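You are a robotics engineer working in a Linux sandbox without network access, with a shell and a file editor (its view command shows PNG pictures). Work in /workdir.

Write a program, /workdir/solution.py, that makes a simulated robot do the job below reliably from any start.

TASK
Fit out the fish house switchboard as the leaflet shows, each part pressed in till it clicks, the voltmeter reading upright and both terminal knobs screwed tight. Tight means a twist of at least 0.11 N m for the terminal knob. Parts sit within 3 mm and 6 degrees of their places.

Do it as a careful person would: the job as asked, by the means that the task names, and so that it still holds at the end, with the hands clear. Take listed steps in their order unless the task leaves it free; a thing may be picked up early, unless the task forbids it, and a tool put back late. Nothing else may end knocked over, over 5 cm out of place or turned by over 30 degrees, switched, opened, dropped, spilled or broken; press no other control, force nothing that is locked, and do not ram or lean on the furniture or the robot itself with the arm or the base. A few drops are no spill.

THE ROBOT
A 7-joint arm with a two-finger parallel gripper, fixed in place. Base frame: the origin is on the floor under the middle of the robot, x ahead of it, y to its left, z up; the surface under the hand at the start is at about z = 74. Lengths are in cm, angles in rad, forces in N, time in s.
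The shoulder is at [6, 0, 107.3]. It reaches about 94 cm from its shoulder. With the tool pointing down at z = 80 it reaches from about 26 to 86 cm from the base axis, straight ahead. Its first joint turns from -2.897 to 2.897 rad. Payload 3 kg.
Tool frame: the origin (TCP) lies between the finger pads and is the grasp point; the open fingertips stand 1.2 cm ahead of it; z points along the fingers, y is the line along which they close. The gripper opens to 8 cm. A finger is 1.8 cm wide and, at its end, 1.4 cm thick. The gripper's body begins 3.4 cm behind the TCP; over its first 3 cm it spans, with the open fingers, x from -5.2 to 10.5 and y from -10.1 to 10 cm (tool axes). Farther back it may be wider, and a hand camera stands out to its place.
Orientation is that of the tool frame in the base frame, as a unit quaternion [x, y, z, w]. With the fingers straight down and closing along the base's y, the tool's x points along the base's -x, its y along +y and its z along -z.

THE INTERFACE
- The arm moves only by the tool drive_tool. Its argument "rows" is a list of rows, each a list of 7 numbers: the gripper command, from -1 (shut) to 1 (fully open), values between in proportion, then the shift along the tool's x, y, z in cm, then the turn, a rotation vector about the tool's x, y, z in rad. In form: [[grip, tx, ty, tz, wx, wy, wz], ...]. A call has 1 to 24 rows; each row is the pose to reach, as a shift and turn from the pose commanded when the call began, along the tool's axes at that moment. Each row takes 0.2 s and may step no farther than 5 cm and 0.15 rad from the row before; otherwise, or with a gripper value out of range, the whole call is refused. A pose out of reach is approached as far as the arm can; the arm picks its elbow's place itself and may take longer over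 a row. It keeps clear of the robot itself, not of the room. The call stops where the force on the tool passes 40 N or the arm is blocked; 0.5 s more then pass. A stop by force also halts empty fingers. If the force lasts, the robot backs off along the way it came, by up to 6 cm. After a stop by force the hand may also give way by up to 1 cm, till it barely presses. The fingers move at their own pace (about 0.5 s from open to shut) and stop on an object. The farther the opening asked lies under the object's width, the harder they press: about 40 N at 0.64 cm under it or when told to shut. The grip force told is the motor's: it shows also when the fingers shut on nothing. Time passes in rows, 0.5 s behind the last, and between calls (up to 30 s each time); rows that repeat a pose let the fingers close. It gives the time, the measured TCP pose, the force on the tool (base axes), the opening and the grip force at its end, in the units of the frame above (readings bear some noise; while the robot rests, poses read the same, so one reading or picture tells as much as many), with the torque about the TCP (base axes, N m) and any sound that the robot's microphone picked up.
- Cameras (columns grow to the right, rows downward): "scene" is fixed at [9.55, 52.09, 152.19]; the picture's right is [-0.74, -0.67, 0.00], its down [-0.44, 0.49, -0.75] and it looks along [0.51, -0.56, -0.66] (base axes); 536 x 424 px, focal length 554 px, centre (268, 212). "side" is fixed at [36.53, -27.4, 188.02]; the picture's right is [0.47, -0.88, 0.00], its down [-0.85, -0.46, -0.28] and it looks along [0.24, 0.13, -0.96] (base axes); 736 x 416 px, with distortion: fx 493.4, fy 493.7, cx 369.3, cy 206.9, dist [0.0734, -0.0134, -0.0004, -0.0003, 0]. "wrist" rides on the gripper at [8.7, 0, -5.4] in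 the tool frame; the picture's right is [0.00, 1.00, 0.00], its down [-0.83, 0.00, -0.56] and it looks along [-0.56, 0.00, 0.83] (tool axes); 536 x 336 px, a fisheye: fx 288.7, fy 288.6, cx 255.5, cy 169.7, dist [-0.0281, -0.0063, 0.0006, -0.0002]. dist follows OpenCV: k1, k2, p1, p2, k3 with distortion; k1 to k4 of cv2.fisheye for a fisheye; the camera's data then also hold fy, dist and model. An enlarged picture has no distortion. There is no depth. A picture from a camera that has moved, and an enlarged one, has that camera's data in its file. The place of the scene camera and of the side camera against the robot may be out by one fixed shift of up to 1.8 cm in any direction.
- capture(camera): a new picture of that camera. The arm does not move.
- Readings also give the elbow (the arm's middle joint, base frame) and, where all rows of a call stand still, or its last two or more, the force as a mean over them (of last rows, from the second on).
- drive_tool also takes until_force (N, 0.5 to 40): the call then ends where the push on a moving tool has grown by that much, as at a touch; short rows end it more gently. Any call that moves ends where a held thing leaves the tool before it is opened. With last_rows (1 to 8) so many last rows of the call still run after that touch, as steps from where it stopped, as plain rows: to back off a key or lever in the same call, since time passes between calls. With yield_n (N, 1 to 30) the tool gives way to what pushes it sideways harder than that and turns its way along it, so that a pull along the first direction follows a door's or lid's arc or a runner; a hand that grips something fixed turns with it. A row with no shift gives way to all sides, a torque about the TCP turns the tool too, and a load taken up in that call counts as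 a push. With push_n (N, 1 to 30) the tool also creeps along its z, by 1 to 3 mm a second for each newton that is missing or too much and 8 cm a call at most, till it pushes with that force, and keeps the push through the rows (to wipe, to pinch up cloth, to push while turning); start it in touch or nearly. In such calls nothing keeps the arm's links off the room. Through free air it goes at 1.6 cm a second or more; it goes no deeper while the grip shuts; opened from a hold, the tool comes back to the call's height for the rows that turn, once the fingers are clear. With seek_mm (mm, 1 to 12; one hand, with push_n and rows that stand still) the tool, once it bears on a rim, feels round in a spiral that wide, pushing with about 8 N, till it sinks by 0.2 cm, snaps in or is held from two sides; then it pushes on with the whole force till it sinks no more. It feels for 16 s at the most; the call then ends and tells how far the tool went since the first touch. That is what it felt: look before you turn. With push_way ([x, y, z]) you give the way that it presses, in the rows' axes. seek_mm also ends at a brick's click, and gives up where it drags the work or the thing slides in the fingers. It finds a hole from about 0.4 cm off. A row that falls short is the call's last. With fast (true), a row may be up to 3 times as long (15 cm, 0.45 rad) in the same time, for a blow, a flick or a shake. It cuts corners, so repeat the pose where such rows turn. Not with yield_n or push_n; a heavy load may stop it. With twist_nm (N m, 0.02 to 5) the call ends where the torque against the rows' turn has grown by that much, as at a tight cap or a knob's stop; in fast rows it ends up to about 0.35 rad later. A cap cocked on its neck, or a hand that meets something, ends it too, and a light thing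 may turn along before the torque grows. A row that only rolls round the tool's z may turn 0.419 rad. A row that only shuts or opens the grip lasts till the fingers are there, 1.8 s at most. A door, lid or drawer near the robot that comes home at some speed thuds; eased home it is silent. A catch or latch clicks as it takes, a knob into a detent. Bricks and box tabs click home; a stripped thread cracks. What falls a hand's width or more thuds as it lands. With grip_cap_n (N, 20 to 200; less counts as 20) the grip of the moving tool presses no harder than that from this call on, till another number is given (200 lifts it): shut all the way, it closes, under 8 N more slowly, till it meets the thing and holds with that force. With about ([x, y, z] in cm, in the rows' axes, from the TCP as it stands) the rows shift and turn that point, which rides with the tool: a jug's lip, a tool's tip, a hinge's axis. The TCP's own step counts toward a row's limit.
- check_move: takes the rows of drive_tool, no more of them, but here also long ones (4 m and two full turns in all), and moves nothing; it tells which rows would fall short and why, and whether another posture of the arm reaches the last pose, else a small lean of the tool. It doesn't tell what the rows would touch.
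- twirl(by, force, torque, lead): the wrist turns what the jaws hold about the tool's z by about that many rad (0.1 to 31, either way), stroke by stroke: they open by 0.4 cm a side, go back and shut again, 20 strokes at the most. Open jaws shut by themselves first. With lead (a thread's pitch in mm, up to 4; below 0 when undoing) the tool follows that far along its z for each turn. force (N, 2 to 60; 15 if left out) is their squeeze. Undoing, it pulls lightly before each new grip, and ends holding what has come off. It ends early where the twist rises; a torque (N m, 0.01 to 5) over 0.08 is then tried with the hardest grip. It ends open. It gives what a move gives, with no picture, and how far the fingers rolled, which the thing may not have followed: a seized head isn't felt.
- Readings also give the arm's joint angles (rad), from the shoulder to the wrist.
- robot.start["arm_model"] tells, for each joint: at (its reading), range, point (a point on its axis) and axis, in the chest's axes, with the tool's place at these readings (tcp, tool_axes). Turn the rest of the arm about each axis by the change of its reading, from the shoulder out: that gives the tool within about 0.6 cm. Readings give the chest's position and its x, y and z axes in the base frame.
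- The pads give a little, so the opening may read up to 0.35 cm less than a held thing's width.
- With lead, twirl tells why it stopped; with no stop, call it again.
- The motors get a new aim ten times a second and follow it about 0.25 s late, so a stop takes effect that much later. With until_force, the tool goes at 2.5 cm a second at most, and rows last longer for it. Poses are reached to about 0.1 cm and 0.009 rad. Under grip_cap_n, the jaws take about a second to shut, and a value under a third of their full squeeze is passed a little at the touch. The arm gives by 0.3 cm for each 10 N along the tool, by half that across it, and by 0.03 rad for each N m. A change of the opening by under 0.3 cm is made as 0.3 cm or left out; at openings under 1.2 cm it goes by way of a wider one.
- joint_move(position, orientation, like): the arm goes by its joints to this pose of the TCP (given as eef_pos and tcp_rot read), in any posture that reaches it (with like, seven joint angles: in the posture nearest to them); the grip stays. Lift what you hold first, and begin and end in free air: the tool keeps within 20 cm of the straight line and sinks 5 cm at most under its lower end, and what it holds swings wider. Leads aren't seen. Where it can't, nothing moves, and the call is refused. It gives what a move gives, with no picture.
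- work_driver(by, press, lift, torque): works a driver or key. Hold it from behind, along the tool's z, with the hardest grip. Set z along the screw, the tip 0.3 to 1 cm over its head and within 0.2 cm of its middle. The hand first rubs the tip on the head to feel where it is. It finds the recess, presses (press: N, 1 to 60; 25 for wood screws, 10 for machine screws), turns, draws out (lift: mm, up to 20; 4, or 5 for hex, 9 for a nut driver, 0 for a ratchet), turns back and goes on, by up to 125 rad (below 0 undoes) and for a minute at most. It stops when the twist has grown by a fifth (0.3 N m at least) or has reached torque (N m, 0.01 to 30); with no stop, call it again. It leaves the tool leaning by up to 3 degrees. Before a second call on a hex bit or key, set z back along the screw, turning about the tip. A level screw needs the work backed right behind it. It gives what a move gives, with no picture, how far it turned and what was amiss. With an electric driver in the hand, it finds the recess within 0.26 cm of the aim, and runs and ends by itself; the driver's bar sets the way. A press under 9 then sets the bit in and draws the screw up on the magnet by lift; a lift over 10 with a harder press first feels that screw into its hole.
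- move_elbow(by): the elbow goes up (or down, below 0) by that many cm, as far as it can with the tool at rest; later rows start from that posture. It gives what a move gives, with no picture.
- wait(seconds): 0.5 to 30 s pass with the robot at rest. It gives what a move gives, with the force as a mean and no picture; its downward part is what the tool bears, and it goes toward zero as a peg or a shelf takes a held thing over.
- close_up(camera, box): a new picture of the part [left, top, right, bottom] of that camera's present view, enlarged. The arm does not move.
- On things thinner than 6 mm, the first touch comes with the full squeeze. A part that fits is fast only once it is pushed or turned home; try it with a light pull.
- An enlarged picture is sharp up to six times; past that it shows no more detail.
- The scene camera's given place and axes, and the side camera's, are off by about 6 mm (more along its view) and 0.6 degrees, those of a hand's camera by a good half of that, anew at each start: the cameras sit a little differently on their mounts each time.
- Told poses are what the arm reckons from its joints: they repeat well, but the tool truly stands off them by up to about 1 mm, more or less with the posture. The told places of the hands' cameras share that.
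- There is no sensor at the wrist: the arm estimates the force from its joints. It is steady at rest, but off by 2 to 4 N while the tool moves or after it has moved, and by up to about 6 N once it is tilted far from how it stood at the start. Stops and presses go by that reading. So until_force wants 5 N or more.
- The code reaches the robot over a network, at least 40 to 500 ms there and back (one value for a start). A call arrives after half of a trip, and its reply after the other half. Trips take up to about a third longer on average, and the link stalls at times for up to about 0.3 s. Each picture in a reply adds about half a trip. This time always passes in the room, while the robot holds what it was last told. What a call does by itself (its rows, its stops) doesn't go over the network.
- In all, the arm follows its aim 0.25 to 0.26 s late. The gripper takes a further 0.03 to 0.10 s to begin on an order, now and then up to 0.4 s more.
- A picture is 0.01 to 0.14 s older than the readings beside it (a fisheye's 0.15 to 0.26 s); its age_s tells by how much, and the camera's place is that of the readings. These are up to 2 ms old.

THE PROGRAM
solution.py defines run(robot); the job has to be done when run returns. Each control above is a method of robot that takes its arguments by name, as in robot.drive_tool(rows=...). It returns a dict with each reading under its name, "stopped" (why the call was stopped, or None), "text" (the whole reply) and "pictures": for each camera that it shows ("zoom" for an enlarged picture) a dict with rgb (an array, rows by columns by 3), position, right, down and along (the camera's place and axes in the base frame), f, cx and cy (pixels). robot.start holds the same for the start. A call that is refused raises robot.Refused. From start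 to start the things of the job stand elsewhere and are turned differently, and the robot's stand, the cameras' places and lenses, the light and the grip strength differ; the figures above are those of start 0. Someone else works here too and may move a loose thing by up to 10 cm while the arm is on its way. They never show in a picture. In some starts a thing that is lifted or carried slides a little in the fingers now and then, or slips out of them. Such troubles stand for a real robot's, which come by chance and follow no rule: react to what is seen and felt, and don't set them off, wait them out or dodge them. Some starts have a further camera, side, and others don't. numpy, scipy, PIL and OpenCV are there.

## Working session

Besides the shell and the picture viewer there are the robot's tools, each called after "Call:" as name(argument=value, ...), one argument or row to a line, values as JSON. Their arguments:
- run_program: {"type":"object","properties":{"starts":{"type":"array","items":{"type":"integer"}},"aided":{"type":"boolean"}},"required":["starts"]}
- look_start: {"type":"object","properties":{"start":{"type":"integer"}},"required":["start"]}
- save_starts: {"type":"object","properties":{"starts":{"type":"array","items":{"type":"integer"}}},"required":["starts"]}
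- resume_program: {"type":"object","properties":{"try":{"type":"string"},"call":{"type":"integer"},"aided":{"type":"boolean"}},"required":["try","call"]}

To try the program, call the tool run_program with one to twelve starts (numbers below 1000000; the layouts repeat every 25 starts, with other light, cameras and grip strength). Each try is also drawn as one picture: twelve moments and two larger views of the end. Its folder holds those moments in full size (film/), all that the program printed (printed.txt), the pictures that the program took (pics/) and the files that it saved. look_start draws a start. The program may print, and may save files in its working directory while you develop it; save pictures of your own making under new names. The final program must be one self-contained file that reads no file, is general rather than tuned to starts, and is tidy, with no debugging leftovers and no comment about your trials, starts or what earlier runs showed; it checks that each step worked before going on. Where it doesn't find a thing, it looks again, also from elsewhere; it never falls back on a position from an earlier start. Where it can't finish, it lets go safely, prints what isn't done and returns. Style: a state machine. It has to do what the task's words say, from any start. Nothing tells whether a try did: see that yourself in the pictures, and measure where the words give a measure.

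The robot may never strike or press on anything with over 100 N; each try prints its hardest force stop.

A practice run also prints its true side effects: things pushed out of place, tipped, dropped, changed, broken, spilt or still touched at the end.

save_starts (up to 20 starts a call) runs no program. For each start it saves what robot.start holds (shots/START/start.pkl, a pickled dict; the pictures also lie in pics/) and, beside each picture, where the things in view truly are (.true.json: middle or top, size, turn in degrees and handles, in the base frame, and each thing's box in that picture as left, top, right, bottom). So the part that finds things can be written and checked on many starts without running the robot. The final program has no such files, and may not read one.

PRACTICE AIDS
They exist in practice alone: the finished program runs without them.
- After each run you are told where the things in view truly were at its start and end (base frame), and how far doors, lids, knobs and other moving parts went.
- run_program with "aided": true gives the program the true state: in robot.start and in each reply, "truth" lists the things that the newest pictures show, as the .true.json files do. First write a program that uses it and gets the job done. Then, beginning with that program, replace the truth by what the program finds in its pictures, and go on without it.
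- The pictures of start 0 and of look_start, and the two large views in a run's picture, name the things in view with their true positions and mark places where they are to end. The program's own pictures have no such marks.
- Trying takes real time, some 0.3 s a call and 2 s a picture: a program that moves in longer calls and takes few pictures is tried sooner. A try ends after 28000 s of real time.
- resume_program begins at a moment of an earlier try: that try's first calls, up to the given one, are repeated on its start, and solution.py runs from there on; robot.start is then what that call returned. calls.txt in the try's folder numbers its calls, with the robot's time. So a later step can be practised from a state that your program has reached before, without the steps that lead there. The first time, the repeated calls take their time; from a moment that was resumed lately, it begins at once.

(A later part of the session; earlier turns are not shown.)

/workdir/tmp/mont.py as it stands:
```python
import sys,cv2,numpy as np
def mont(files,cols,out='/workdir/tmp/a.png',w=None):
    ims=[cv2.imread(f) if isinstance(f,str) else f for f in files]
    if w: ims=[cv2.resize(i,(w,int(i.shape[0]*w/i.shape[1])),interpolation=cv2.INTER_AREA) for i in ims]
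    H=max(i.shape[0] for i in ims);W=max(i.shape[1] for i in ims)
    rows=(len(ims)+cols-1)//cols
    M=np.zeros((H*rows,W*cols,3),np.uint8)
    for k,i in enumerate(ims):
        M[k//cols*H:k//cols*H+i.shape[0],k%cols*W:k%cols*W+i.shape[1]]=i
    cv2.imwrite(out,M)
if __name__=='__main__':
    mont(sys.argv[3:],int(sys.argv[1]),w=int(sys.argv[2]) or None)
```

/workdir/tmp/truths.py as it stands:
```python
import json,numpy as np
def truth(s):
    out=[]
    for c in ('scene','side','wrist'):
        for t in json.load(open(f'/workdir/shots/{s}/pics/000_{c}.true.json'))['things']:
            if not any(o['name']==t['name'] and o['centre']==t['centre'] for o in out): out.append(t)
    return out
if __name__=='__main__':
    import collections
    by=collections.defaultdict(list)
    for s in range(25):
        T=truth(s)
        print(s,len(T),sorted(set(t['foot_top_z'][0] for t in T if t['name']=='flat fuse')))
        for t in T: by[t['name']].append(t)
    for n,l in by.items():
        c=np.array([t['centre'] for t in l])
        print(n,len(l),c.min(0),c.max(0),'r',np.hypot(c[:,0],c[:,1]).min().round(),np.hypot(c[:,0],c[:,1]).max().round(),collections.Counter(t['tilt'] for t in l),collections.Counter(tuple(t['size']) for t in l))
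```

Call:
run_program(
  starts=[0,2,3,4,5,6,10,12,13,20],
)

```text
start 0: the program ran to its end; ended at 1608 s after 978 calls; force stops 1, the hardest at 40 N; side effects: none; picture: runs/029_start0/film.png
truly, at the start (base frame, cm): flat fuse middle [78.1, -4.2, 74.2], turned -166.0 degrees; flat fuse middle [48.3, -33.3, 74.2], turned 114.0 degrees; flat fuse middle [45.8, -25.9, 74.2], turned 135.0 degrees; flat fuse middle [60.9, -29.1, 74.2], turned -113.0 degrees; flat fuse middle [36.9, -34.1, 74.2], turned 130.0 degrees; flat fuse middle [43.3, -31.7, 74.2], turned 55.0 degrees; fuse cover middle [75.9, -32.7, 75.2], turned -67.0 degrees; cube relay middle [46.9, 8.7, 75.4], turned -149.0 degrees; cube relay middle [78.0, 18.3, 75.4], turned 0.0 degrees; rocker switch middle [46.2, -0.1, 75.2], turned -107.0 degrees; rocker switch middle [68.6, 14.0, 75.2], turned 137.0 degrees; rocker switch middle [51.8, -26.7, 75.2], turned 37.0 degrees; voltmeter middle [79.3, 3.4, 75.8], turned 41.0 degrees; usb charger middle [59.8, 25.5, 75.8], turned -153.0 degrees; power outlet middle [59.8, 5.4, 75.8], turned -8.0 degrees; dome lamp middle [87.9, 25.1, 75.7], turned -157.0 degrees
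truly, at the end (base frame, cm): flat fuse middle [63.6, -20.1, 79.9], turned 90.0 degrees; flat fuse middle [58.4, -20.1, 79.9], turned 90.0 degrees; flat fuse middle [58.4, -22.5, 79.9], turned 90.0 degrees; flat fuse middle [61.0, -22.6, 79.9], turned 90.0 degrees; flat fuse middle [63.6, -22.5, 79.9], turned 90.0 degrees; flat fuse middle [61.0, -20.1, 79.9], turned 90.0 degrees; fuse cover middle [61.0, -21.3, 80.0], turned -90.0 degrees; cube relay middle [64.0, -0.4, 80.3], turned -90.0 degrees; cube relay middle [64.0, -6.2, 80.4], turned -90.0 degrees; rocker switch middle [58.0, -0.5, 78.1], turned -90.0 degrees; rocker switch middle [58.0, -6.2, 78.1], turned -90.0 degrees; rocker switch middle [58.0, -11.9, 78.1], turned 90.0 degrees; voltmeter middle [69.8, -0.5, 77.7], turned -90.0 degrees; usb charger middle [69.8, -6.2, 77.7], turned -90.0 degrees; power outlet middle [69.8, -11.9, 77.7], turned -9.0 degrees; dome lamp middle [64.0, -11.9, 78.2], turned 100.0 degrees
3[1]2[2]3[3]3[4]3[5]3[6]2[7]2[8]1[9]1[10]1[11]1CARRY>RECOVER@560 RECOVER>SURVEY@560 1[12]3[13]3[14]3[15]4[16]2CARRY>RECOVER@847 RECOVER>SURVEY@847 3[17]3[18]
calls 977 pics 114 t 1607.7 cpu 75 real 1406

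start 2: the program ran to its end; ended at 1593 s after 958 calls; force stops 0; side effects: none; picture: runs/029_start2/film.png
truly, at the start (base frame, cm): flat fuse middle [85.0, -4.1, 74.2], turned -128.0 degrees; flat fuse middle [52.6, -22.1, 74.2], turned -172.0 degrees; flat fuse middle [55.1, 3.3, 74.2], turned 25.0 degrees; flat fuse middle [48.2, 18.7, 74.2], turned -32.0 degrees; flat fuse middle [67.0, -3.7, 74.2], turned 177.0 degrees; flat fuse middle [75.9, -3.8, 74.2], turned 106.0 degrees; fuse cover middle [48.3, -9.4, 75.2], turned -145.0 degrees; cube relay middle [69.8, 44.3, 75.4], turned -81.0 degrees; cube relay middle [52.2, 58.1, 75.4], turned 179.0 degrees; rocker switch middle [82.8, 27.7, 75.2], turned -97.0 degrees; rocker switch middle [58.4, 51.1, 75.2], turned -42.0 degrees; rocker switch middle [63.0, 38.1, 75.2], turned -162.0 degrees; voltmeter middle [78.7, 44.1, 75.8], turned -150.0 degrees; usb charger middle [47.4, 49.7, 75.8], turned 56.0 degrees; power outlet middle [53.6, 24.6, 75.8], turned 39.0 degrees; dome lamp middle [72.3, 59.6, 75.7], turned -11.0 degrees
truly, at the end (base frame, cm): flat fuse middle [66.0, 7.5, 79.9], turned -90.0 degrees; flat fuse middle [63.4, 9.9, 79.9], turned -90.0 degrees; flat fuse middle [63.4, 7.4, 79.9], turned -90.0 degrees; flat fuse middle [68.6, 10.0, 79.9], turned -90.0 degrees; flat fuse middle [68.6, 7.5, 79.9], turned -90.0 degrees; flat fuse middle [66.0, 10.0, 79.9], turned -90.0 degrees; fuse cover middle [66.0, 8.7, 80.0], turned -90.0 degrees; cube relay middle [69.0, 23.8, 80.4], turned -90.0 degrees; cube relay middle [69.0, 29.5, 80.3], turned 90.0 degrees; rocker switch middle [63.0, 29.5, 78.1], turned -90.0 degrees; rocker switch middle [63.0, 23.8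, 78.1], turned -90.0 degrees; rocker switch middle [63.0, 18.1, 78.1], turned 90.0 degrees; voltmeter middle [74.8, 29.5, 77.7], turned -90.0 degrees; usb charger middle [74.8, 23.8, 77.7], turned 90.0 degrees; power outlet middle [74.8, 18.1, 77.7], turned 40.0 degrees; dome lamp middle [69.0, 18.1, 78.2], turned -56.0 degrees
3[1]3[2]3[3]3ALIGN>PUT_BACK@297 2[4]3[5]3[6]2[7]1[8]APPROACH>SURVEY@506 1[9]2[10]1[11]1[12]3[13]3[14]3[15]3[16]2[17]3[18]
calls 958 pics 110 t 1593.3 cpu 75 real 1371

start 3: the program ran to its end; ended at 1735 s after 909 calls; force stops 1, the hardest at 40 N; side effects: none; picture: runs/029_start3/film.png
truly, at the start (base frame, cm): flat fuse middle [44.6, 15.8, 74.2], turned -53.0 degrees; flat fuse middle [47.7, 4.5, 74.2], turned -30.0 degrees; flat fuse middle [57.8, -24.4, 74.2], turned 110.0 degrees; flat fuse middle [65.5, -6.8, 74.2], turned 154.0 degrees; flat fuse middle [40.7, -18.6, 74.2], turned -145.0 degrees; flat fuse middle [47.7, -4.9, 74.2], turned -39.0 degrees; fuse cover middle [75.8, -9.4, 75.2], turned 28.0 degrees; cube relay middle [57.5, 42.4, 75.4], turned 125.0 degrees; cube relay middle [84.6, 42.7, 75.4], turned 59.0 degrees; rocker switch middle [46.2, 25.7, 75.2], turned -23.0 degrees; rocker switch middle [38.0, 38.9, 75.2], turned 8.0 degrees; rocker switch middle [52.6, 34.1, 75.2], turned -162.0 degrees; voltmeter middle [36.1, 29.9, 75.8], turned 119.0 degrees; usb charger middle [38.8, 21.1, 75.8], turned 52.0 degrees; power outlet middle [54.4, 53.2, 75.8], turned -46.0 degrees; dome lamp middle [77.0, 18.0, 75.7], turned -144.0 degrees
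truly, at the end (base frame, cm): flat fuse middle [61.0, 2.5, 79.9], turned -90.0 degrees; flat fuse middle [63.6, 2.5, 79.9], turned -90.0 degrees; flat fuse middle [58.4, 2.4, 79.9], turned -90.0 degrees; flat fuse middle [63.6, 5.0, 79.9], turned -90.0 degrees; flat fuse middle [58.4, 4.9, 79.9], turned -90.0 degrees; flat fuse middle [61.0, 4.9, 79.9], turned -90.0 degrees; fuse cover middle [61.0, 3.7, 80.0], turned 90.0 degrees; cube relay middle [64.0, 24.5, 80.3], turned 90.0 degrees; cube relay middle [64.0, 18.8, 80.3], turned 90.0 degrees; rocker switch middle [58.0, 24.5, 78.1], turned -90.0 degrees; rocker switch middle [58.0, 18.8, 78.1], turned -90.0 degrees; rocker switch middle [58.0, 13.1, 78.1], turned 90.0 degrees; voltmeter middle [69.8, 24.5, 77.7], turned -90.0 degrees; usb charger middle [69.8, 18.8, 77.7], turned 90.0 degrees; power outlet middle [69.8, 13.1, 77.7], turned -93.0 degrees; dome lamp middle [64.0, 13.1, 78.2], turned 142.0 degrees
3[1]2[2]2[3]3[4]3[5]2STAND_IN_RACK>PUT_BACK@343 1SET_DOWN>SURVEY@353 2[6]1[7]1[8]1[9]2[10]2[11]1[12]3[13]2[14]3[15]3[16]4[17]3[18]
calls 909 pics 103 t 1734.4 cpu 72 real 1491

start 4: the program ran to its end; ended at 508 s after 284 calls; force stops 0; side effects: none; picture: runs/029_start4/film.png
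truly, at the start (base frame, cm): flat fuse middle [29.6, -31.2, 74.2], turned -52.0 degrees; flat fuse middle [45.5, -25.8, 74.2], turned 58.0 degrees; flat fuse middle [22.3, -40.5, 74.2], turned -61.0 degrees; flat fuse middle [46.6, -21.5, 74.2], turned 146.0 degrees; flat fuse middle [42.3, -34.4, 74.2], turned 67.0 degrees; flat fuse middle [36.8, -22.7, 74.2], turned -28.0 degrees; fuse cover middle [27.0, -55.5, 75.2], turned 149.0 degrees; cube relay middle [50.4, -16.9, 75.4], turned -81.0 degrees; cube relay middle [83.0, -23.7, 75.4], turned -135.0 degrees; rocker switch middle [78.5, -2.5, 75.2], turned -144.0 degrees; rocker switch middle [79.9, -16.4, 75.2], turned 41.0 degrees; rocker switch middle [75.4, 13.2, 75.2], turned 170.0 degrees; voltmeter middle [64.0, -2.6, 75.8], turned -135.0 degrees; usb charger middle [88.7, -2.4, 75.8], turned -177.0 degrees; power outlet middle [54.4, -6.3, 75.8], turned -156.0 degrees; dome lamp middle [74.5, -10.8, 75.7], turned -103.0 degrees
truly, at the end (base frame, cm): flat fuse middle [55.6, -34.4, 79.9], turned -135.0 degrees; flat fuse middle [45.5, -25.8, 74.2], turned 58.0 degrees; flat fuse middle [22.3, -40.5, 74.2], turned -61.0 degrees; flat fuse middle [46.6, -21.5, 74.2], turned 146.0 degrees; flat fuse middle [28.3, -36.4, 74.2], turned 74.0 degrees; flat fuse middle [36.8, -22.7, 74.2], turned -28.0 degrees; fuse cover middle [27.0, -55.5, 75.2], turned 149.0 degrees; cube relay middle [50.4, -16.9, 75.4], turned -81.0 degrees; cube relay middle [83.0, -23.7, 75.4], turned -135.0 degrees; rocker switch middle [78.5, -2.5, 75.2], turned -144.0 degrees; rocker switch middle [79.9, -16.4, 75.2], turned 41.0 degrees; rocker switch middle [75.4, 13.2, 75.2], turned 170.0 degrees; voltmeter middle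 [64.0, -2.6, 75.8], turned -135.0 degrees; usb charger middle [88.7, -2.4, 75.8], turned -177.0 degrees; power outlet middle [54.4, -6.3, 75.8], turned -156.0 degrees; dome lamp middle [74.5, -10.8, 75.7], turned -103.0 degrees
2[1]3ALIGN>PUT_BACK@148 1CARRY>RECOVER@151 RECOVER>SURVEY@151 1STAND_IN_RACK>PUT_BACK@173 1SET_DOWN>SURVEY@183 2ALIGN>PUT_BACK@222 3STAND_IN_RACK>PUT_BACK@267 1SET_DOWN>SURVEY@278 CHOOSE>FINISH@283 NF . . . . . . . . . . . . . . . .
calls 284 pics 59 t 507.3 cpu 61 real 511

start 5: the program ran to its end; ended at 1370 s after 864 calls; force stops 0; side effects: none; picture: runs/029_start5/film.png
truly, at the start (base frame, cm): flat fuse middle [42.8, 8.5, 74.2], turned -144.0 degrees; flat fuse middle [56.6, -22.3, 74.2], turned 134.0 degrees; flat fuse middle [43.9, 17.4, 74.2], turned -9.0 degrees; flat fuse middle [41.0, -8.6, 74.2], turned 129.0 degrees; flat fuse middle [88.6, -14.6, 74.2], turned 159.0 degrees; flat fuse middle [65.8, -25.5, 74.2], turned -11.0 degrees; fuse cover middle [76.2, -1.5, 75.2], turned 114.0 degrees; cube relay middle [71.4, 49.3, 75.4], turned 89.0 degrees; cube relay middle [38.8, 37.8, 75.4], turned 8.0 degrees; rocker switch middle [47.4, 36.0, 75.2], turned -74.0 degrees; rocker switch middle [46.2, 48.9, 75.2], turned 17.0 degrees; rocker switch middle [48.0, 58.1, 75.2], turned 165.0 degrees; voltmeter middle [48.7, 26.1, 75.8], turned -6.0 degrees; usb charger middle [61.7, 40.8, 75.8], turned -128.0 degrees; power outlet middle [73.3, 57.6, 75.8], turned 51.0 degrees; dome lamp middle [73.2, 43.1, 75.7], turned 127.0 degrees
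truly, at the end (base frame, cm): flat fuse middle [63.6, 10.0, 79.9], turned -90.0 degrees; flat fuse middle [63.6, 7.5, 79.9], turned -90.0 degrees; flat fuse middle [61.0, 9.9, 79.9], turned -90.0 degrees; flat fuse middle [61.0, 7.5, 79.9], turned -90.0 degrees; flat fuse middle [58.4, 10.0, 79.9], turned -90.0 degrees; flat fuse middle [58.4, 7.5, 79.9], turned -90.0 degrees; fuse cover middle [61.0, 8.7, 80.0], turned 90.0 degrees; cube relay middle [64.0, 29.5, 80.4], turned 90.0 degrees; cube relay middle [64.0, 23.9, 80.3], turned 90.0 degrees; rocker switch middle [58.0, 29.5, 78.1], turned -90.0 degrees; rocker switch middle [58.0, 23.8, 78.1], turned -90.0 degrees; rocker switch middle [58.0, 18.1, 78.1], turned 90.0 degrees; voltmeter middle [69.8, 29.5, 77.7], turned -90.0 degrees; usb charger middle [69.8, 23.8, 77.7], turned -90.0 degrees; power outlet middle [69.8, 18.1, 77.7], turned 7.0 degrees; dome lamp middle [64.0, 18.1, 78.2], turned 124.0 degrees
2[1]3[2]2[3]3[4]3[5]2[6]2[7]1[8]2[9]1[10]APPROACH>SURVEY@472 1[11]2[12]3[13]2[14]2CARRY>RECOVER@661 RECOVER>SURVEY@661 3[15]2[16]3[17]2[18]
calls 864 pics 102 t 1369.8 cpu 71 real 1206

start 6: the program ran to its end; ended at 2221 s after 1193 calls; force stops 4, the hardest at 49 N; side effects: none; picture: runs/029_start6/film.png
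truly, at the start (base frame, cm): flat fuse middle [40.5, -0.6, 74.2], turned 164.0 degrees; flat fuse middle [50.4, 8.3, 74.2], turned -146.0 degrees; flat fuse middle [61.2, -32.0, 74.2], turned 96.0 degrees; flat fuse middle [76.9, -0.5, 74.2], turned 111.0 degrees; flat fuse middle [82.6, -23.8, 74.2], turned 150.0 degrees; flat fuse middle [41.7, 15.5, 74.2], turned -43.0 degrees; fuse cover middle [75.2, -12.1, 75.2], turned -143.0 degrees; cube relay middle [79.1, 7.0, 75.4], turned -157.0 degrees; cube relay middle [79.1, 16.2, 75.4], turned 179.0 degrees; rocker switch middle [48.4, 16.7, 75.2], turned -166.0 degrees; rocker switch middle [69.0, 45.3, 75.2], turned -163.0 degrees; rocker switch middle [49.1, 23.1, 75.2], turned -146.0 degrees; voltmeter middle [78.0, 46.9, 75.8], turned 42.0 degrees; usb charger middle [71.2, 29.1, 75.8], turned -83.0 degrees; power outlet middle [79.0, 23.9, 75.8], turned 105.0 degrees; dome lamp middle [54.4, 31.2, 75.7], turned 84.0 degrees
truly, at the end (base frame, cm): flat fuse middle [63.6, -0.1, 79.9], turned -90.0 degrees; flat fuse middle [58.4, 0.0, 80.0], turned -90.0 degrees; flat fuse middle [61.0, -0.1, 79.9], turned -90.0 degrees; flat fuse middle [61.0, -2.5, 79.9], turned -90.0 degrees; flat fuse middle [63.6, -2.6, 79.9], turned -90.0 degrees; flat fuse middle [58.4, -2.6, 79.9], turned -90.0 degrees; fuse cover middle [61.0, -1.3, 80.0], turned -90.0 degrees; cube relay middle [64.0, 13.8, 80.4], turned 90.0 degrees; cube relay middle [64.0, 19.5, 80.3], turned 90.0 degrees; rocker switch middle [58.0, 19.5, 78.1], turned 90.0 degrees; rocker switch middle [58.0, 13.8, 78.1], turned 90.0 degrees; rocker switch middle [58.0, 8.1, 78.1], turned 90.0 degrees; voltmeter middle [69.8, 19.5, 77.7], turned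 -90.0 degrees; usb charger middle [69.8, 13.8, 77.7], turned -90.0 degrees; power outlet middle [69.8, 8.1, 77.7], turned 105.0 degrees; dome lamp middle [64.0, 8.1, 78.2], turned 56.0 degrees
2[1]GRASP>SURVEY@108 3[2]3[3]4STAND_IN_RACK>PUT_BACK@318 1SET_DOWN>SURVEY@327 1APPROACH>SURVEY@356 5[4]3[5]1GRASP>SURVEY@545 2[6]1[7]2[8]2[9]2[10]1[11]1[12]3PRESS>PRESS_ON_TOP@843 [13]3[14]2CARRY>RECOVER@935 RECOVER>SURVEY@935 2[15]4[16]3[17]4[18]
calls 1191 pics 133 t 2220.7 cpu 91 real 1742

start 10: the program ran to its end; ended at 1569 s after 935 calls; force stops 2, the hardest at 40 N; side effects: none; picture: runs/029_start10/film.png
truly, at the start (base frame, cm): flat fuse middle [38.8, -43.9, 74.2], turned -127.0 degrees; flat fuse middle [60.9, -30.7, 74.2], turned 136.0 degrees; flat fuse middle [75.7, -38.6, 74.2], turned -53.0 degrees; flat fuse middle [69.5, -31.6, 74.2], turned 118.0 degrees; flat fuse middle [78.9, -45.8, 74.2], turned -25.0 degrees; flat fuse middle [45.6, -35.6, 74.2], turned 23.0 degrees; fuse cover middle [59.5, -54.0, 75.2], turned -40.0 degrees; cube relay middle [55.4, 17.2, 75.4], turned -40.0 degrees; cube relay middle [48.9, 2.6, 75.4], turned 116.0 degrees; rocker switch middle [55.5, 34.6, 75.2], turned -134.0 degrees; rocker switch middle [81.2, 21.4, 75.2], turned -165.0 degrees; rocker switch middle [70.7, 12.1, 75.2], turned 175.0 degrees; voltmeter middle [93.9, 13.0, 75.8], turned -149.0 degrees; usb charger middle [61.0, 27.9, 75.8], turned 160.0 degrees; power outlet middle [43.2, 12.6, 75.8], turned 86.0 degrees; dome lamp middle [76.6, -6.0, 75.7], turned 25.0 degrees
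truly, at the end (base frame, cm): flat fuse middle [63.6, -20.1, 79.9], turned 90.0 degrees; flat fuse middle [63.6, -22.6, 79.9], turned 90.0 degrees; flat fuse middle [61.0, -20.1, 79.9], turned 90.0 degrees; flat fuse middle [61.0, -22.5, 79.9], turned 90.0 degrees; flat fuse middle [58.4, -20.1, 79.9], turned 90.0 degrees; flat fuse middle [58.4, -22.6, 79.9], turned 90.0 degrees; fuse cover middle [61.0, -21.3, 80.0], turned -90.0 degrees; cube relay middle [64.0, -0.5, 80.3], turned -90.0 degrees; cube relay middle [64.0, -6.2, 80.3], turned 90.0 degrees; rocker switch middle [58.0, -0.5, 78.1], turned 90.0 degrees; rocker switch middle [58.0, -6.2, 78.1], turned 90.0 degrees; rocker switch middle [58.0, -11.9, 78.1], turned 90.0 degrees; voltmeter middle [69.8, -0.5, 77.7], turned -90.0 degrees; usb charger middle [69.8, -6.2, 77.7], turned 90.0 degrees; power outlet middle [69.8, -11.9, 77.7], turned 35.0 degrees; dome lamp middle [64.0, -11.9, 78.2], turned 45.0 degrees
3[1]3[2]2[3]3[4]3[5]3[6]1[7]2[8]2[9]2[10]1[11]2[12]4[13]2[14]3[15]2[16]3[17]3[18]
calls 934 pics 111 t 1569.0 cpu 80 real 1382

start 12: the program did not end by itself; ended at 495 s after 349 calls; force stops 0; side effects: none; picture: runs/029_start12/film.png
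truly, at the start (base frame, cm): flat fuse middle [58.4, -20.3, 74.2], turned 125.0 degrees; flat fuse middle [68.3, -20.4, 74.2], turned 102.0 degrees; flat fuse middle [79.5, -9.4, 74.2], turned 114.0 degrees; flat fuse middle [48.9, -42.0, 74.2], turned 46.0 degrees; flat fuse middle [46.9, -9.3, 74.2], turned -109.0 degrees; flat fuse middle [74.4, -38.0, 74.2], turned -73.0 degrees; fuse cover middle [71.7, -28.3, 75.2], turned -165.0 degrees; cube relay middle [43.0, 7.6, 75.4], turned -40.0 degrees; cube relay middle [51.9, 8.4, 75.4], turned -89.0 degrees; rocker switch middle [37.4, 22.9, 75.2], turned -34.0 degrees; rocker switch middle [63.5, 29.4, 75.2], turned 150.0 degrees; rocker switch middle [44.9, 0.1, 75.2], turned -115.0 degrees; voltmeter middle [90.1, 27.5, 75.8], turned 91.0 degrees; usb charger middle [62.5, 18.8, 75.8], turned 3.0 degrees; power outlet middle [78.2, -3.2, 75.8], turned 154.0 degrees; dome lamp middle [68.3, 41.4, 75.7], turned 101.0 degrees
truly, at the end (base frame, cm): flat fuse middle [61.0, -12.6, 79.9], turned 90.0 degrees; flat fuse middle [58.4, -10.1, 79.9], turned -90.0 degrees; flat fuse middle [69.9, 26.3, 74.2], turned 66.0 degrees; flat fuse middle [63.6, -10.1, 79.9], turned -90.0 degrees; flat fuse middle [63.6, -12.6, 79.9], turned -90.0 degrees; flat fuse middle [61.0, -10.1, 79.9], turned -90.0 degrees; fuse cover middle [71.7, -28.3, 75.2], turned -165.0 degrees; cube relay middle [43.0, 7.6, 75.4], turned -40.0 degrees; cube relay middle [51.9, 8.4, 75.4], turned -89.0 degrees; rocker switch middle [37.4, 22.9, 75.2], turned -34.0 degrees; rocker switch middle [63.5, 29.4, 75.2], turned 150.0 degrees; rocker switch middle [44.9, 0.1, 75.2], turned -115.0 degrees; voltmeter middle [90.1, 27.5, 75.8],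 turned 91.0 degrees; usb charger middle [62.5, 18.8, 75.8], turned 3.0 degrees; power outlet middle [78.2, -3.2, 75.8], turned 154.0 degrees; dome lamp middle [68.3, 41.4, 75.7], turned 101.0 degrees

start 13: the program ran to its end; ended at 1651 s after 931 calls; force stops 0; side effects: none; picture: runs/029_start13/film.png
truly, at the start (base frame, cm): flat fuse middle [69.3, -12.6, 74.2], turned 155.0 degrees; flat fuse middle [51.1, -2.4, 74.2], turned 66.0 degrees; flat fuse middle [56.2, 8.0, 74.2], turned 60.0 degrees; flat fuse middle [75.6, -21.3, 74.2], turned -88.0 degrees; flat fuse middle [52.8, -19.1, 74.2], turned -20.0 degrees; flat fuse middle [51.9, -10.5, 74.2], turned -52.0 degrees; fuse cover middle [80.9, -9.4, 75.2], turned -126.0 degrees; cube relay middle [53.1, 58.1, 75.4], turned -55.0 degrees; cube relay middle [49.2, 43.5, 75.4], turned 22.0 degrees; rocker switch middle [50.0, 5.9, 75.2], turned 1.0 degrees; rocker switch middle [44.0, 14.6, 75.2], turned -125.0 degrees; rocker switch middle [54.3, 20.7, 75.2], turned 129.0 degrees; voltmeter middle [69.5, 35.7, 75.8], turned -102.0 degrees; usb charger middle [47.1, 50.8, 75.8], turned 124.0 degrees; power outlet middle [76.0, 43.5, 75.8], turned 27.0 degrees; dome lamp middle [51.5, 36.0, 75.7], turned -20.0 degrees
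truly, at the end (base frame, cm): flat fuse middle [66.0, 2.4, 79.9], turned -90.0 degrees; flat fuse middle [63.4, 5.0, 79.9], turned -90.0 degrees; flat fuse middle [63.4, 2.4, 79.9], turned -90.0 degrees; flat fuse middle [68.6, 4.9, 79.9], turned -90.0 degrees; flat fuse middle [68.6, 2.5, 79.9], turned -90.0 degrees; flat fuse middle [66.0, 5.0, 79.9], turned -90.0 degrees; fuse cover middle [66.0, 3.7, 80.0], turned -90.0 degrees; cube relay middle [69.0, 18.8, 80.3], turned -90.0 degrees; cube relay middle [69.0, 24.5, 80.3], turned -90.0 degrees; rocker switch middle [63.0, 24.5, 78.1], turned 90.0 degrees; rocker switch middle [63.0, 18.8, 78.1], turned -90.0 degrees; rocker switch middle [63.0, 13.1, 78.1], turned 90.0 degrees; voltmeter middle [74.8, 24.5, 77.7], turned -89.0 degrees; usb charger middle [74.8, 18.8, 77.7], turned 90.0 degrees; power outlet middle [74.8, 13.1, 77.7], turned -16.0 degrees; dome lamp middle [69.0, 13.1, 78.2], turned -89.0 degrees
3[1]1CARRY>RECOVER@125 RECOVER>SURVEY@125 APPROACH>SURVEY@135 3[2]2[3]3[4]3[5]3[6]1[7]2[8]1[9]1[10]1[11]2[12]2[13]3[14]3[15]4[16]3[17]3[18]
calls 931 pics 112 t 1650.8 cpu 79 real 1441

start 20: the program ran to its end; ended at 693 s after 512 calls; force stops 1, the hardest at 40 N; side effects: none; picture: runs/029_start20/film.png
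truly, at the start (base frame, cm): flat fuse middle [81.2, 10.0, 74.2], turned -8.0 degrees; flat fuse middle [78.7, 4.9, 74.2], turned 20.0 degrees; flat fuse middle [45.6, -1.3, 74.2], turned 10.0 degrees; flat fuse middle [47.2, 18.4, 74.2], turned 141.0 degrees; flat fuse middle [52.9, 10.6, 74.2], turned 95.0 degrees; flat fuse middle [83.8, 24.0, 74.2], turned 4.0 degrees; fuse cover middle [77.2, -21.5, 75.2], turned 34.0 degrees; cube relay middle [58.6, 60.5, 75.4], turned -81.0 degrees; cube relay middle [82.9, 33.2, 75.4], turned -3.0 degrees; rocker switch middle [51.9, 24.2, 75.2], turned -82.0 degrees; rocker switch middle [65.3, 56.8, 75.2], turned 24.0 degrees; rocker switch middle [59.0, 66.0, 75.2], turned -111.0 degrees; voltmeter middle [44.0, 29.6, 75.8], turned -25.0 degrees; usb charger middle [57.0, 41.5, 75.8], turned -126.0 degrees; power outlet middle [57.1, 48.1, 75.8], turned -109.0 degrees; dome lamp middle [73.4, 45.5, 75.7], turned 154.0 degrees
truly, at the end (base frame, cm): flat fuse middle [66.0, 12.5, 79.9], turned 90.0 degrees; flat fuse middle [68.6, 12.5, 79.9], turned -90.0 degrees; flat fuse middle [66.0, 15.0, 79.9], turned -90.0 degrees; flat fuse middle [68.6, 15.0, 79.9], turned -90.0 degrees; flat fuse middle [63.4, 15.0, 79.9], turned -90.0 degrees; flat fuse middle [83.8, 24.0, 74.2], turned 4.0 degrees; fuse cover middle [77.2, -21.5, 75.2], turned 34.0 degrees; cube relay middle [58.6, 60.5, 75.4], turned -81.0 degrees; cube relay middle [82.9, 33.2, 75.4], turned -3.0 degrees; rocker switch middle [51.9, 24.2, 75.2], turned -82.0 degrees; rocker switch middle [65.3, 56.8, 75.2], turned 24.0 degrees; rocker switch middle [59.0, 66.0, 75.2], turned -111.0 degrees; voltmeter middle [44.0, 29.6, 75.8], turned -25.0 degrees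; usb charger middle [57.0, 41.5, 75.8], turned -126.0 degrees; power outlet middle [57.1, 48.1, 75.8], turned -109.0 degrees; dome lamp middle [73.4, 45.5, 75.7], turned 154.0 degrees
3[1]2[2]2[3]2CARRY>RECOVER@222 RECOVER>SURVEY@222 2[4]3[5]GRASP>SURVEY@340 GRASP>SURVEY@353 GRASP>SURVEY@366 GRASP>SURVEY@379 GRASP>SURVEY@392 GRASP>SURVEY@404 GRASP>SURVEY@417 GRASP>SURVEY@430 GRASP>SURVEY@442 GRASP>SURVEY@455 GRASP>SURVEY@468 GRASP>SURVEY@480 GRASP>SURVEY@493 GRASP>SURVEY@506 CHOOSE>FINISH@511 NF . . . . . . . . . . . .
calls 512 pics 101 t 693.1 cpu 82 real 647
```

```bash
cd /workdir; tail -30 runs/029_start12/log.txt | cut -c1-220; cat runs/029_start12/printed.txt | tail; tail -5 runs/029_start12/calls.txt | cut -c1-300
```

```text
CHOOSE c327 t459 cpu57
  >> 5 blue fuse [79.47 -9.52 74.23] sl89 y24 -> bench [70.74 25.8  74.21] tilt 8 width None
APPROACH c327 t459 cpu58
   c328 t461 rows 1 at [ 58.37 -10.13  83.72] err [-0.02  0.03  0.01] 0.1 F [-1.5 -1.8  0.5] w 3.3  
   c329 t464 swing at [79.51 -9.54 82.54] err [ 0.   -0.01  0.03] q [-0.1  1.   0.   1.1  0.   1.2  0.2] dq 0.01 w 3.3  
   c330 t465 rows 1 at [79.57 -9.55 80.52] err [ 0.06 -0.02  0.01] 0.3 F [-1.   0.5  1.5] w 3.3  
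   c332 look v68 [79.47 -9.52 74.23] 2.8596323032349593
    look_again blue fuse [79.47 -9.52 74.23] sl89 y24 -> blue fuse [79.45 -9.5  74.23] sl89 y24 0.98
GRASP c332 t466 cpu58
   c333 t468 rows 1 at [79.5  -9.53 80.52] err [ 0.01 -0.01  0.01] 0.4 F [-1.3  0.9  1.6] w 3.3  
   c334 t470 rows 5u at [79.5  -9.54 75.57] err [ 0.01 -0.02  0.02] 0.4 F [ 0.1 -0.5 -0.9] w 3.3  
   c335 t472 rows 2 at [79.5  -9.57 75.36] err [ 0.01 -0.05  0.26] 0.3 F [-3.2  0.7  5.9] w 3.3  
   c336 t473 rows 1 at [79.49 -9.57 75.36] err [ 0.   -0.05 -0.02] 0.4 F [-0.2  0.1  1. ] w 3.3  
   c337 t474 rows 1 at [79.5  -9.58 75.38] err [ 0.01 -0.06  0.  ] 0.4 F [-0.2  0.8  1.1] w 1.82  
CARRY c337 t474 cpu58
   c338 t475 rows 2 at [79.44 -9.57 81.22] err [-0.05 -0.05 -0.03] 0.4 F [-0.4 -0.9 -1.3] w 1.82  
   c339 t477 swing at [71.14 25.68 81.16] err [ 0.08 -0.17 -0.08] q [0.4 0.9 0.  1.4 0.1 1.  0.6] dq 0.01 w 1.82  
SET_DOWN c339 t477 cpu58
   c340 t481 rows 6u at [71.11 25.81 75.57] err [ 0.05 -0.04 -0.04] 0.1 F [-0.5 -2.  -1.6] w 1.82  
   c341 t482 rows 3 at [71.12 25.83 75.36] err [ 0.06 -0.02  0.3 ] 0.1 F [-0.2 -1.4  3.4] w 1.82  
   c342 t483 rows 1 at [71.11 25.83 75.35] err [-0.01  0.   -0.01] 0.1 F [-0.7 -0.7 -1.1] w 1.82  
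   c343 t484 rows 1 at [71.11 25.83 75.35] err [-0.01  0.   -0.01] 0.1 F [-0.8 -0.7 -1.4] w 3.3  
   c344 t485 rows 1 at [71.1  25.81 78.06] err [-0.02 -0.02 -0.03] 0.1 F [-0.6 -0.4 -0.9] w 3.3  
CHOOSE c344 t485 cpu58
  >> 5 blue fuse [71.01 25.92 74.21] sl89 y24 -> rack [ 53.2  -29.13  75.77] tilt -24 width 1.88
APPROACH c344 t485 cpu58
   c345 t486 rows 1 at [71.12 25.84 82.06] err [ 0.    0.01 -0.03] 0.1 F [-0.2 -0.1  0.6] w 3.3  
   c346 t492 swing at [71.66 26.2  82.14] err [ 0.03 -0.01  0.05] q [ 0.4  1.2  0.   0.8 -0.   1.6 -3.2] dq 0.04 w 3.3  
   c347 t493 rows 1 at [71.64 26.21 80.67] err [0.01 0.   0.01] 0.1 F [-0.1 -0.9  1.1] w 3.3  
   c349 look v69 [71.01 25.92 74.21] 2.8596323032349593
345 486.1 s drive_tool
346 492.1 s joint_move
347 493.1 s drive_tool
348 494.3 s wait
349 494.6 s close_up
```

View /workdir/runs/029_start0/film.png

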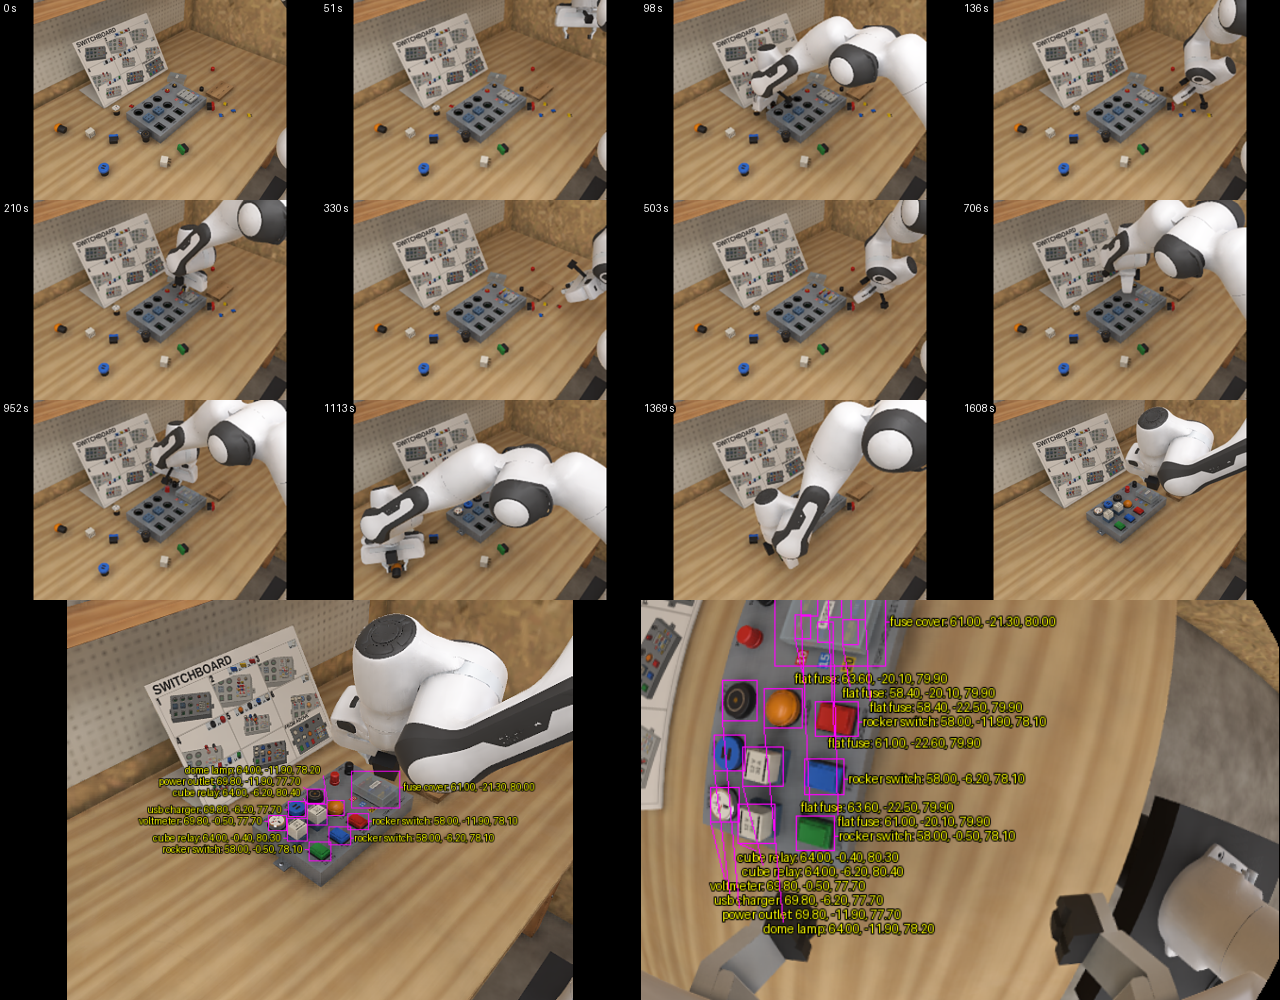

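```bash
cd /workdir && ls runs/029_start12 | tail -8; ls runs/029_start12/pics | tail -3; free -m; cat tmp/lib.py; cat src/i_scout.py
```

```text
st_0307_approach.pkl
st_0307_choose.pkl
st_0319_align.pkl
st_0327_approach.pkl
st_0327_choose.pkl
st_0344_approach.pkl
st_0344_choose.pkl
views.pkl
375_zoom.png
393_zoom.json
393_zoom.png
               total        used        free      shared  buff/cache   available
Mem:            3984         367        3533          13         310        3617
Swap:              0           0           0
import pickle,sys,glob,time,json
sys.path.insert(0,'/workdir/tmp')
from mont import mont
from truths import truth
for f in sorted(glob.glob('/workdir/src/*.py')): exec(compile(open(f).read(),f,'exec'))
np.set_printoptions(precision=2,suppress=True,linewidth=200)
PAL={'wood':(90,130,170),'red':(0,0,255),'orange':(0,128,255),'yellow':(0,255,255),'green':(0,200,0),'blue':(255,0,0),'dark':(0,0,0),'pale':(255,255,255)}
def toneimg(t): return (t@np.array([PAL[k] for k in TONES])).astype(np.uint8)
def draw(view,solids,T,im=None,col=(0,255,0),sp=0.1):
    im=view.raw[:,:,::-1].copy() if im is None else im
    P,_,_=outline(solids,apply(inverse(T),view.eye),sp)
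    for q in view.project(apply(T,P)):
        if np.abs(q).max()<2000: cv2.circle(im,tuple((q*16).astype(int)),8,col,-1,cv2.LINE_AA,4)
    return im
def mkview(rec,lens):
    name,raw,f,centre,told,opening=rec[:6]
    v=View(dict(rgb=raw,f=f,cx=centre[0]+.5,cy=centre[1]+.5,right=told[:3,0],down=told[:3,1],along=told[:3,2],position=told[:3,3]),lens,opening); v.name=name; return v
def load(path):
    D=pickle.load(open(path,'rb')); L=Lens(D['seating'],D['gains']); D['lens']=L; D['V']=[mkview(r,L) for r in D['views']]; return D
def loadrun(d,name='survey.pkl'):
    D=pickle.load(open(f'{d}/{name}','rb')); L=Lens(D['seating'],D['gains']); D['lens']=L
    files=sorted(glob.glob(f'{d}/pics/*zoom*.png'),key=lambda f:int(f.split('/')[-1].split('_')[0])); assert len(files)==len(D['views']),(len(files),len(D['views']))
    D['V']=[mkview((r[0],cv2.imread(f)[:,:,::-1].copy(),*r[2:]),L) for r,f in zip(D['views'],files)]
    D['room']=Room(D['board'],D['leaflet'],D['rack']); return D
class Rb: Refused=Exception
def state(path):
    class U(pickle.Unpickler):
        def persistent_load(s,p): return KINDS[p[1]] if p[0]=='kind' else None if p[0]=='robot' else globals()[p[1]]
    return U(open(path,'rb')).load()[0]
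def state_at(d,call,kind='choose'):
    return state([f for f in sorted(glob.glob(d+'/st_*'+kind+'.pkl')) if int(f.split('st_')[-1][:4])<=call][-1])
def picfiles(d): return sorted(glob.glob(f'{d}/pics/*zoom*.png'),key=lambda f:int(f.split('/')[-1].split('_')[0]))
def runview(d,n):
    V=pickle.load(open(d+'/views.pkl','rb')); r=V[n]; F=picfiles(d)
    return mkview((r[0],cv2.imread(F[n+len(F)-len(V)])[:,:,::-1].copy(),*r[2:6]),Lens(r[6],r[7]))
def sheet(ims,cols=4,w=380,out='/workdir/tmp/a.png'):
    ims=[cv2.resize(i,(w,w*i.shape[0]//i.shape[1]),interpolation=cv2.INTER_AREA) for i in ims]; ims+=[ims[0]*0]*(-len(ims)%cols)
    cv2.imwrite(out,np.vstack([np.hstack(ims[i:i+cols]) for i in range(0,len(ims),cols)]))
def rundir(a): return sorted(glob.glob('/workdir/runs/*'+a))[-1] if '_' in a else sorted(glob.glob('/workdir/runs/*_start'+a))[-1]


# ---------------------------------------------------------------- keeping track of the parts

NEAR_SPOTS = [(0, 12), (33, 10), (33, -20), (0, -20), (-33, -20), (-33, 10)]
ALL_SPOTS = [(x * side, y) for y, side in ((15, 1), (-7, -1), (-27, 1)) for x in (-44, -22, 0, 22, 44)]
BOARD_SPOTS = [(x, y) for y in (-4.5, 4.5) for x in (-10, 0, 10)]


class Reason(Enum):
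    """Why a point is worth a look."""
    SEARCH = auto()
    PATCH = auto()
    DOUBT = auto()


class Scout:
    """Keeps what is known of the room in step with what the camera sees."""

    def __init__(self, hand, room):
        self.hand, self.room = hand, room
        self.leads, self.dismissed = [], []

    def wanted(self):
        return Counter(kind for kind, _ in STEPS[len(self.room.fitted):])

    def missing(self):
        return self.wanted() - Counter(part.kind for part in self.room.loose)

    def knows_all(self):
        return not self.missing() and self.room.leaflet is not None and self.room.rack is not None

    def solids_near(self, point, but=None):
        known = self.room.fixtures() + [solid for part in self.room.loose if part is not but for solid in part.hull]
        return [solid for solid in known if not solid.is_print and np.linalg.norm(solid.middle - point) < solid.radius + 9]

    def next_lead(self):
        """The next point that is worth a look, and from how far; or None."""
        while self.leads:
            point, distance, reason = self.leads.pop(0)
            known = [part.middle for part in self.room.loose] + self.dismissed
            is_new = reason is not Reason.PATCH or all(np.linalg.norm((point - other)[:2]) > 3 for other in known)
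            if reason is Reason.DOUBT or (is_new and not self.knows_all()):
                return point, distance
        return None

    def plan_search(self, spots, distance, board_too=False):
        self.dismissed = []
        self.leads += [(self.room.on_bench(*spot), distance, Reason.SEARCH) for spot in spots]
        self.leads += [(apply(self.room.board, (*spot, 0)), 22, Reason.SEARCH) for spot in BOARD_SPOTS * board_too]

    def look_round(self, point):
        """Puts the surroundings of a point first among the leads, on the bench and on the board."""
        self.dismissed = []
        on_top = [apply(self.room.board, (*spot, 0)) for spot in BOARD_SPOTS]
        on_top = sorted((np.linalg.norm((spot - point)[:2]), i) for i, spot in enumerate(on_top))
        self.leads[:0] = [(np.r_[point[:2], self.room.bench], 30, Reason.DOUBT)] + [
            (apply(self.room.board, (*BOARD_SPOTS[i], 0)), 22, Reason.SEARCH) for distance, i in on_top if distance < 12]

    def rack_near(self, guess):
        """The rack's pose after a close look at a guess, or None."""
        if guess is None:
            return None
        others = [solid for solid in self.solids_near(guess[:3, 3]) if solid.paint != "timber"]
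        rack, fit = refine(RACK, [self.hand.look(guess[:3, 3], 9)], guess, on_a_level(0.5, 3), 0.4, blockers=lambda _: others)
        return rack if fit.support > 0.6 else None

    def find_fixtures(self, view):
        room = self.room
        if room.leaflet is None:
            room.leaflet = find_leaflet(view, room)
        if room.rack is not None and in_plain_view(view, room.rack[:3, 3], RACK_SIZE[0] / 2):
            room.rack = self.rack_near(room.rack)
        if room.rack is None:
            room.rack = self.rack_near(find_rack(view, room))

    def take_stock(self, point):
        """Forgets the parts that have gone from a wide picture, and takes a close look at each new patch in it."""
        room, view = self.room, self.hand.look()
        self.find_fixtures(view)
        looked, foreign = foreign_pixels(view, room)
        for part in list(room.loose):
            shadow = view.shadow_of(part.solids)
            if shadow.any() and looked[shadow].mean() > 0.9 and foreign[shadow].mean() < 0.12:
                room.loose.remove(part)
        tried = []
        while self.missing():
            known = view.shadow_of(solid for part in room.loose for solid in part.solids)
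            patches = [(middle, radius) for middle, radius
                       in blobs(view, foreign & ~ndimage.binary_dilation(known, iterations=4), room.bench + 1)
                       if radius < 9 and all(np.linalg.norm(middle - other) > 1 for other in tried)
                       and sum(np.linalg.norm(middle - other) < 2 for other in self.dismissed) < 2]
            if not patches:
                break
            middle, radius = patches[0]
            tried.append(middle)
            if not in_plain_view(view, middle, radius):
                self.leads.append((middle, 28, Reason.PATCH))
            elif not self.identify(self.hand.look(middle, max(3, radius + 1.5)), middle, 0.7 * radius, self.wanted()):
                self.dismissed.append(middle)
        if self.missing() and room.is_over_board(point):
            self.identify(self.hand.look(point, 8), point, 6, self.missing())

    def identify(self, view, middle, reach, kinds):
        part = recognise(view, self.room, middle, max(reach, 1.5), kinds, self.solids_near(middle))
        if part is None or any(np.linalg.norm(part.middle - other.middle) < 1 for other in self.room.loose):
            return None
        self.room.loose.append(part)
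        return part

    def look_again(self, part):
        """Takes a close look at a part's place, and returns the part that is there now, or None."""
        view = self.hand.look(part.middle, part.kind.radius + 1.5)
        spread = [0.1, 0.1, 0.02, 0.05, 0.05, 0.05] if self.room.is_in_slot(part) else on_a_level(0.3, 10)
        found, support = settle(view, part.kind, part.pose, spread, 0.3, self.solids_near(part.middle, part))
        self.room.loose.remove(part)
        if support < SURE:
            return self.identify(view, part.middle, 1.5, self.wanted())
        alike = [found @ turn(Z, yaw) for yaw in range(0, 360, part.kind.repeat or 360)]
        self.room.loose.append(Part(part.kind, max(alike, key=lambda other: other[:3, 0] @ part.pose[:3, 0])))
        return self.room.loose[-1]
```

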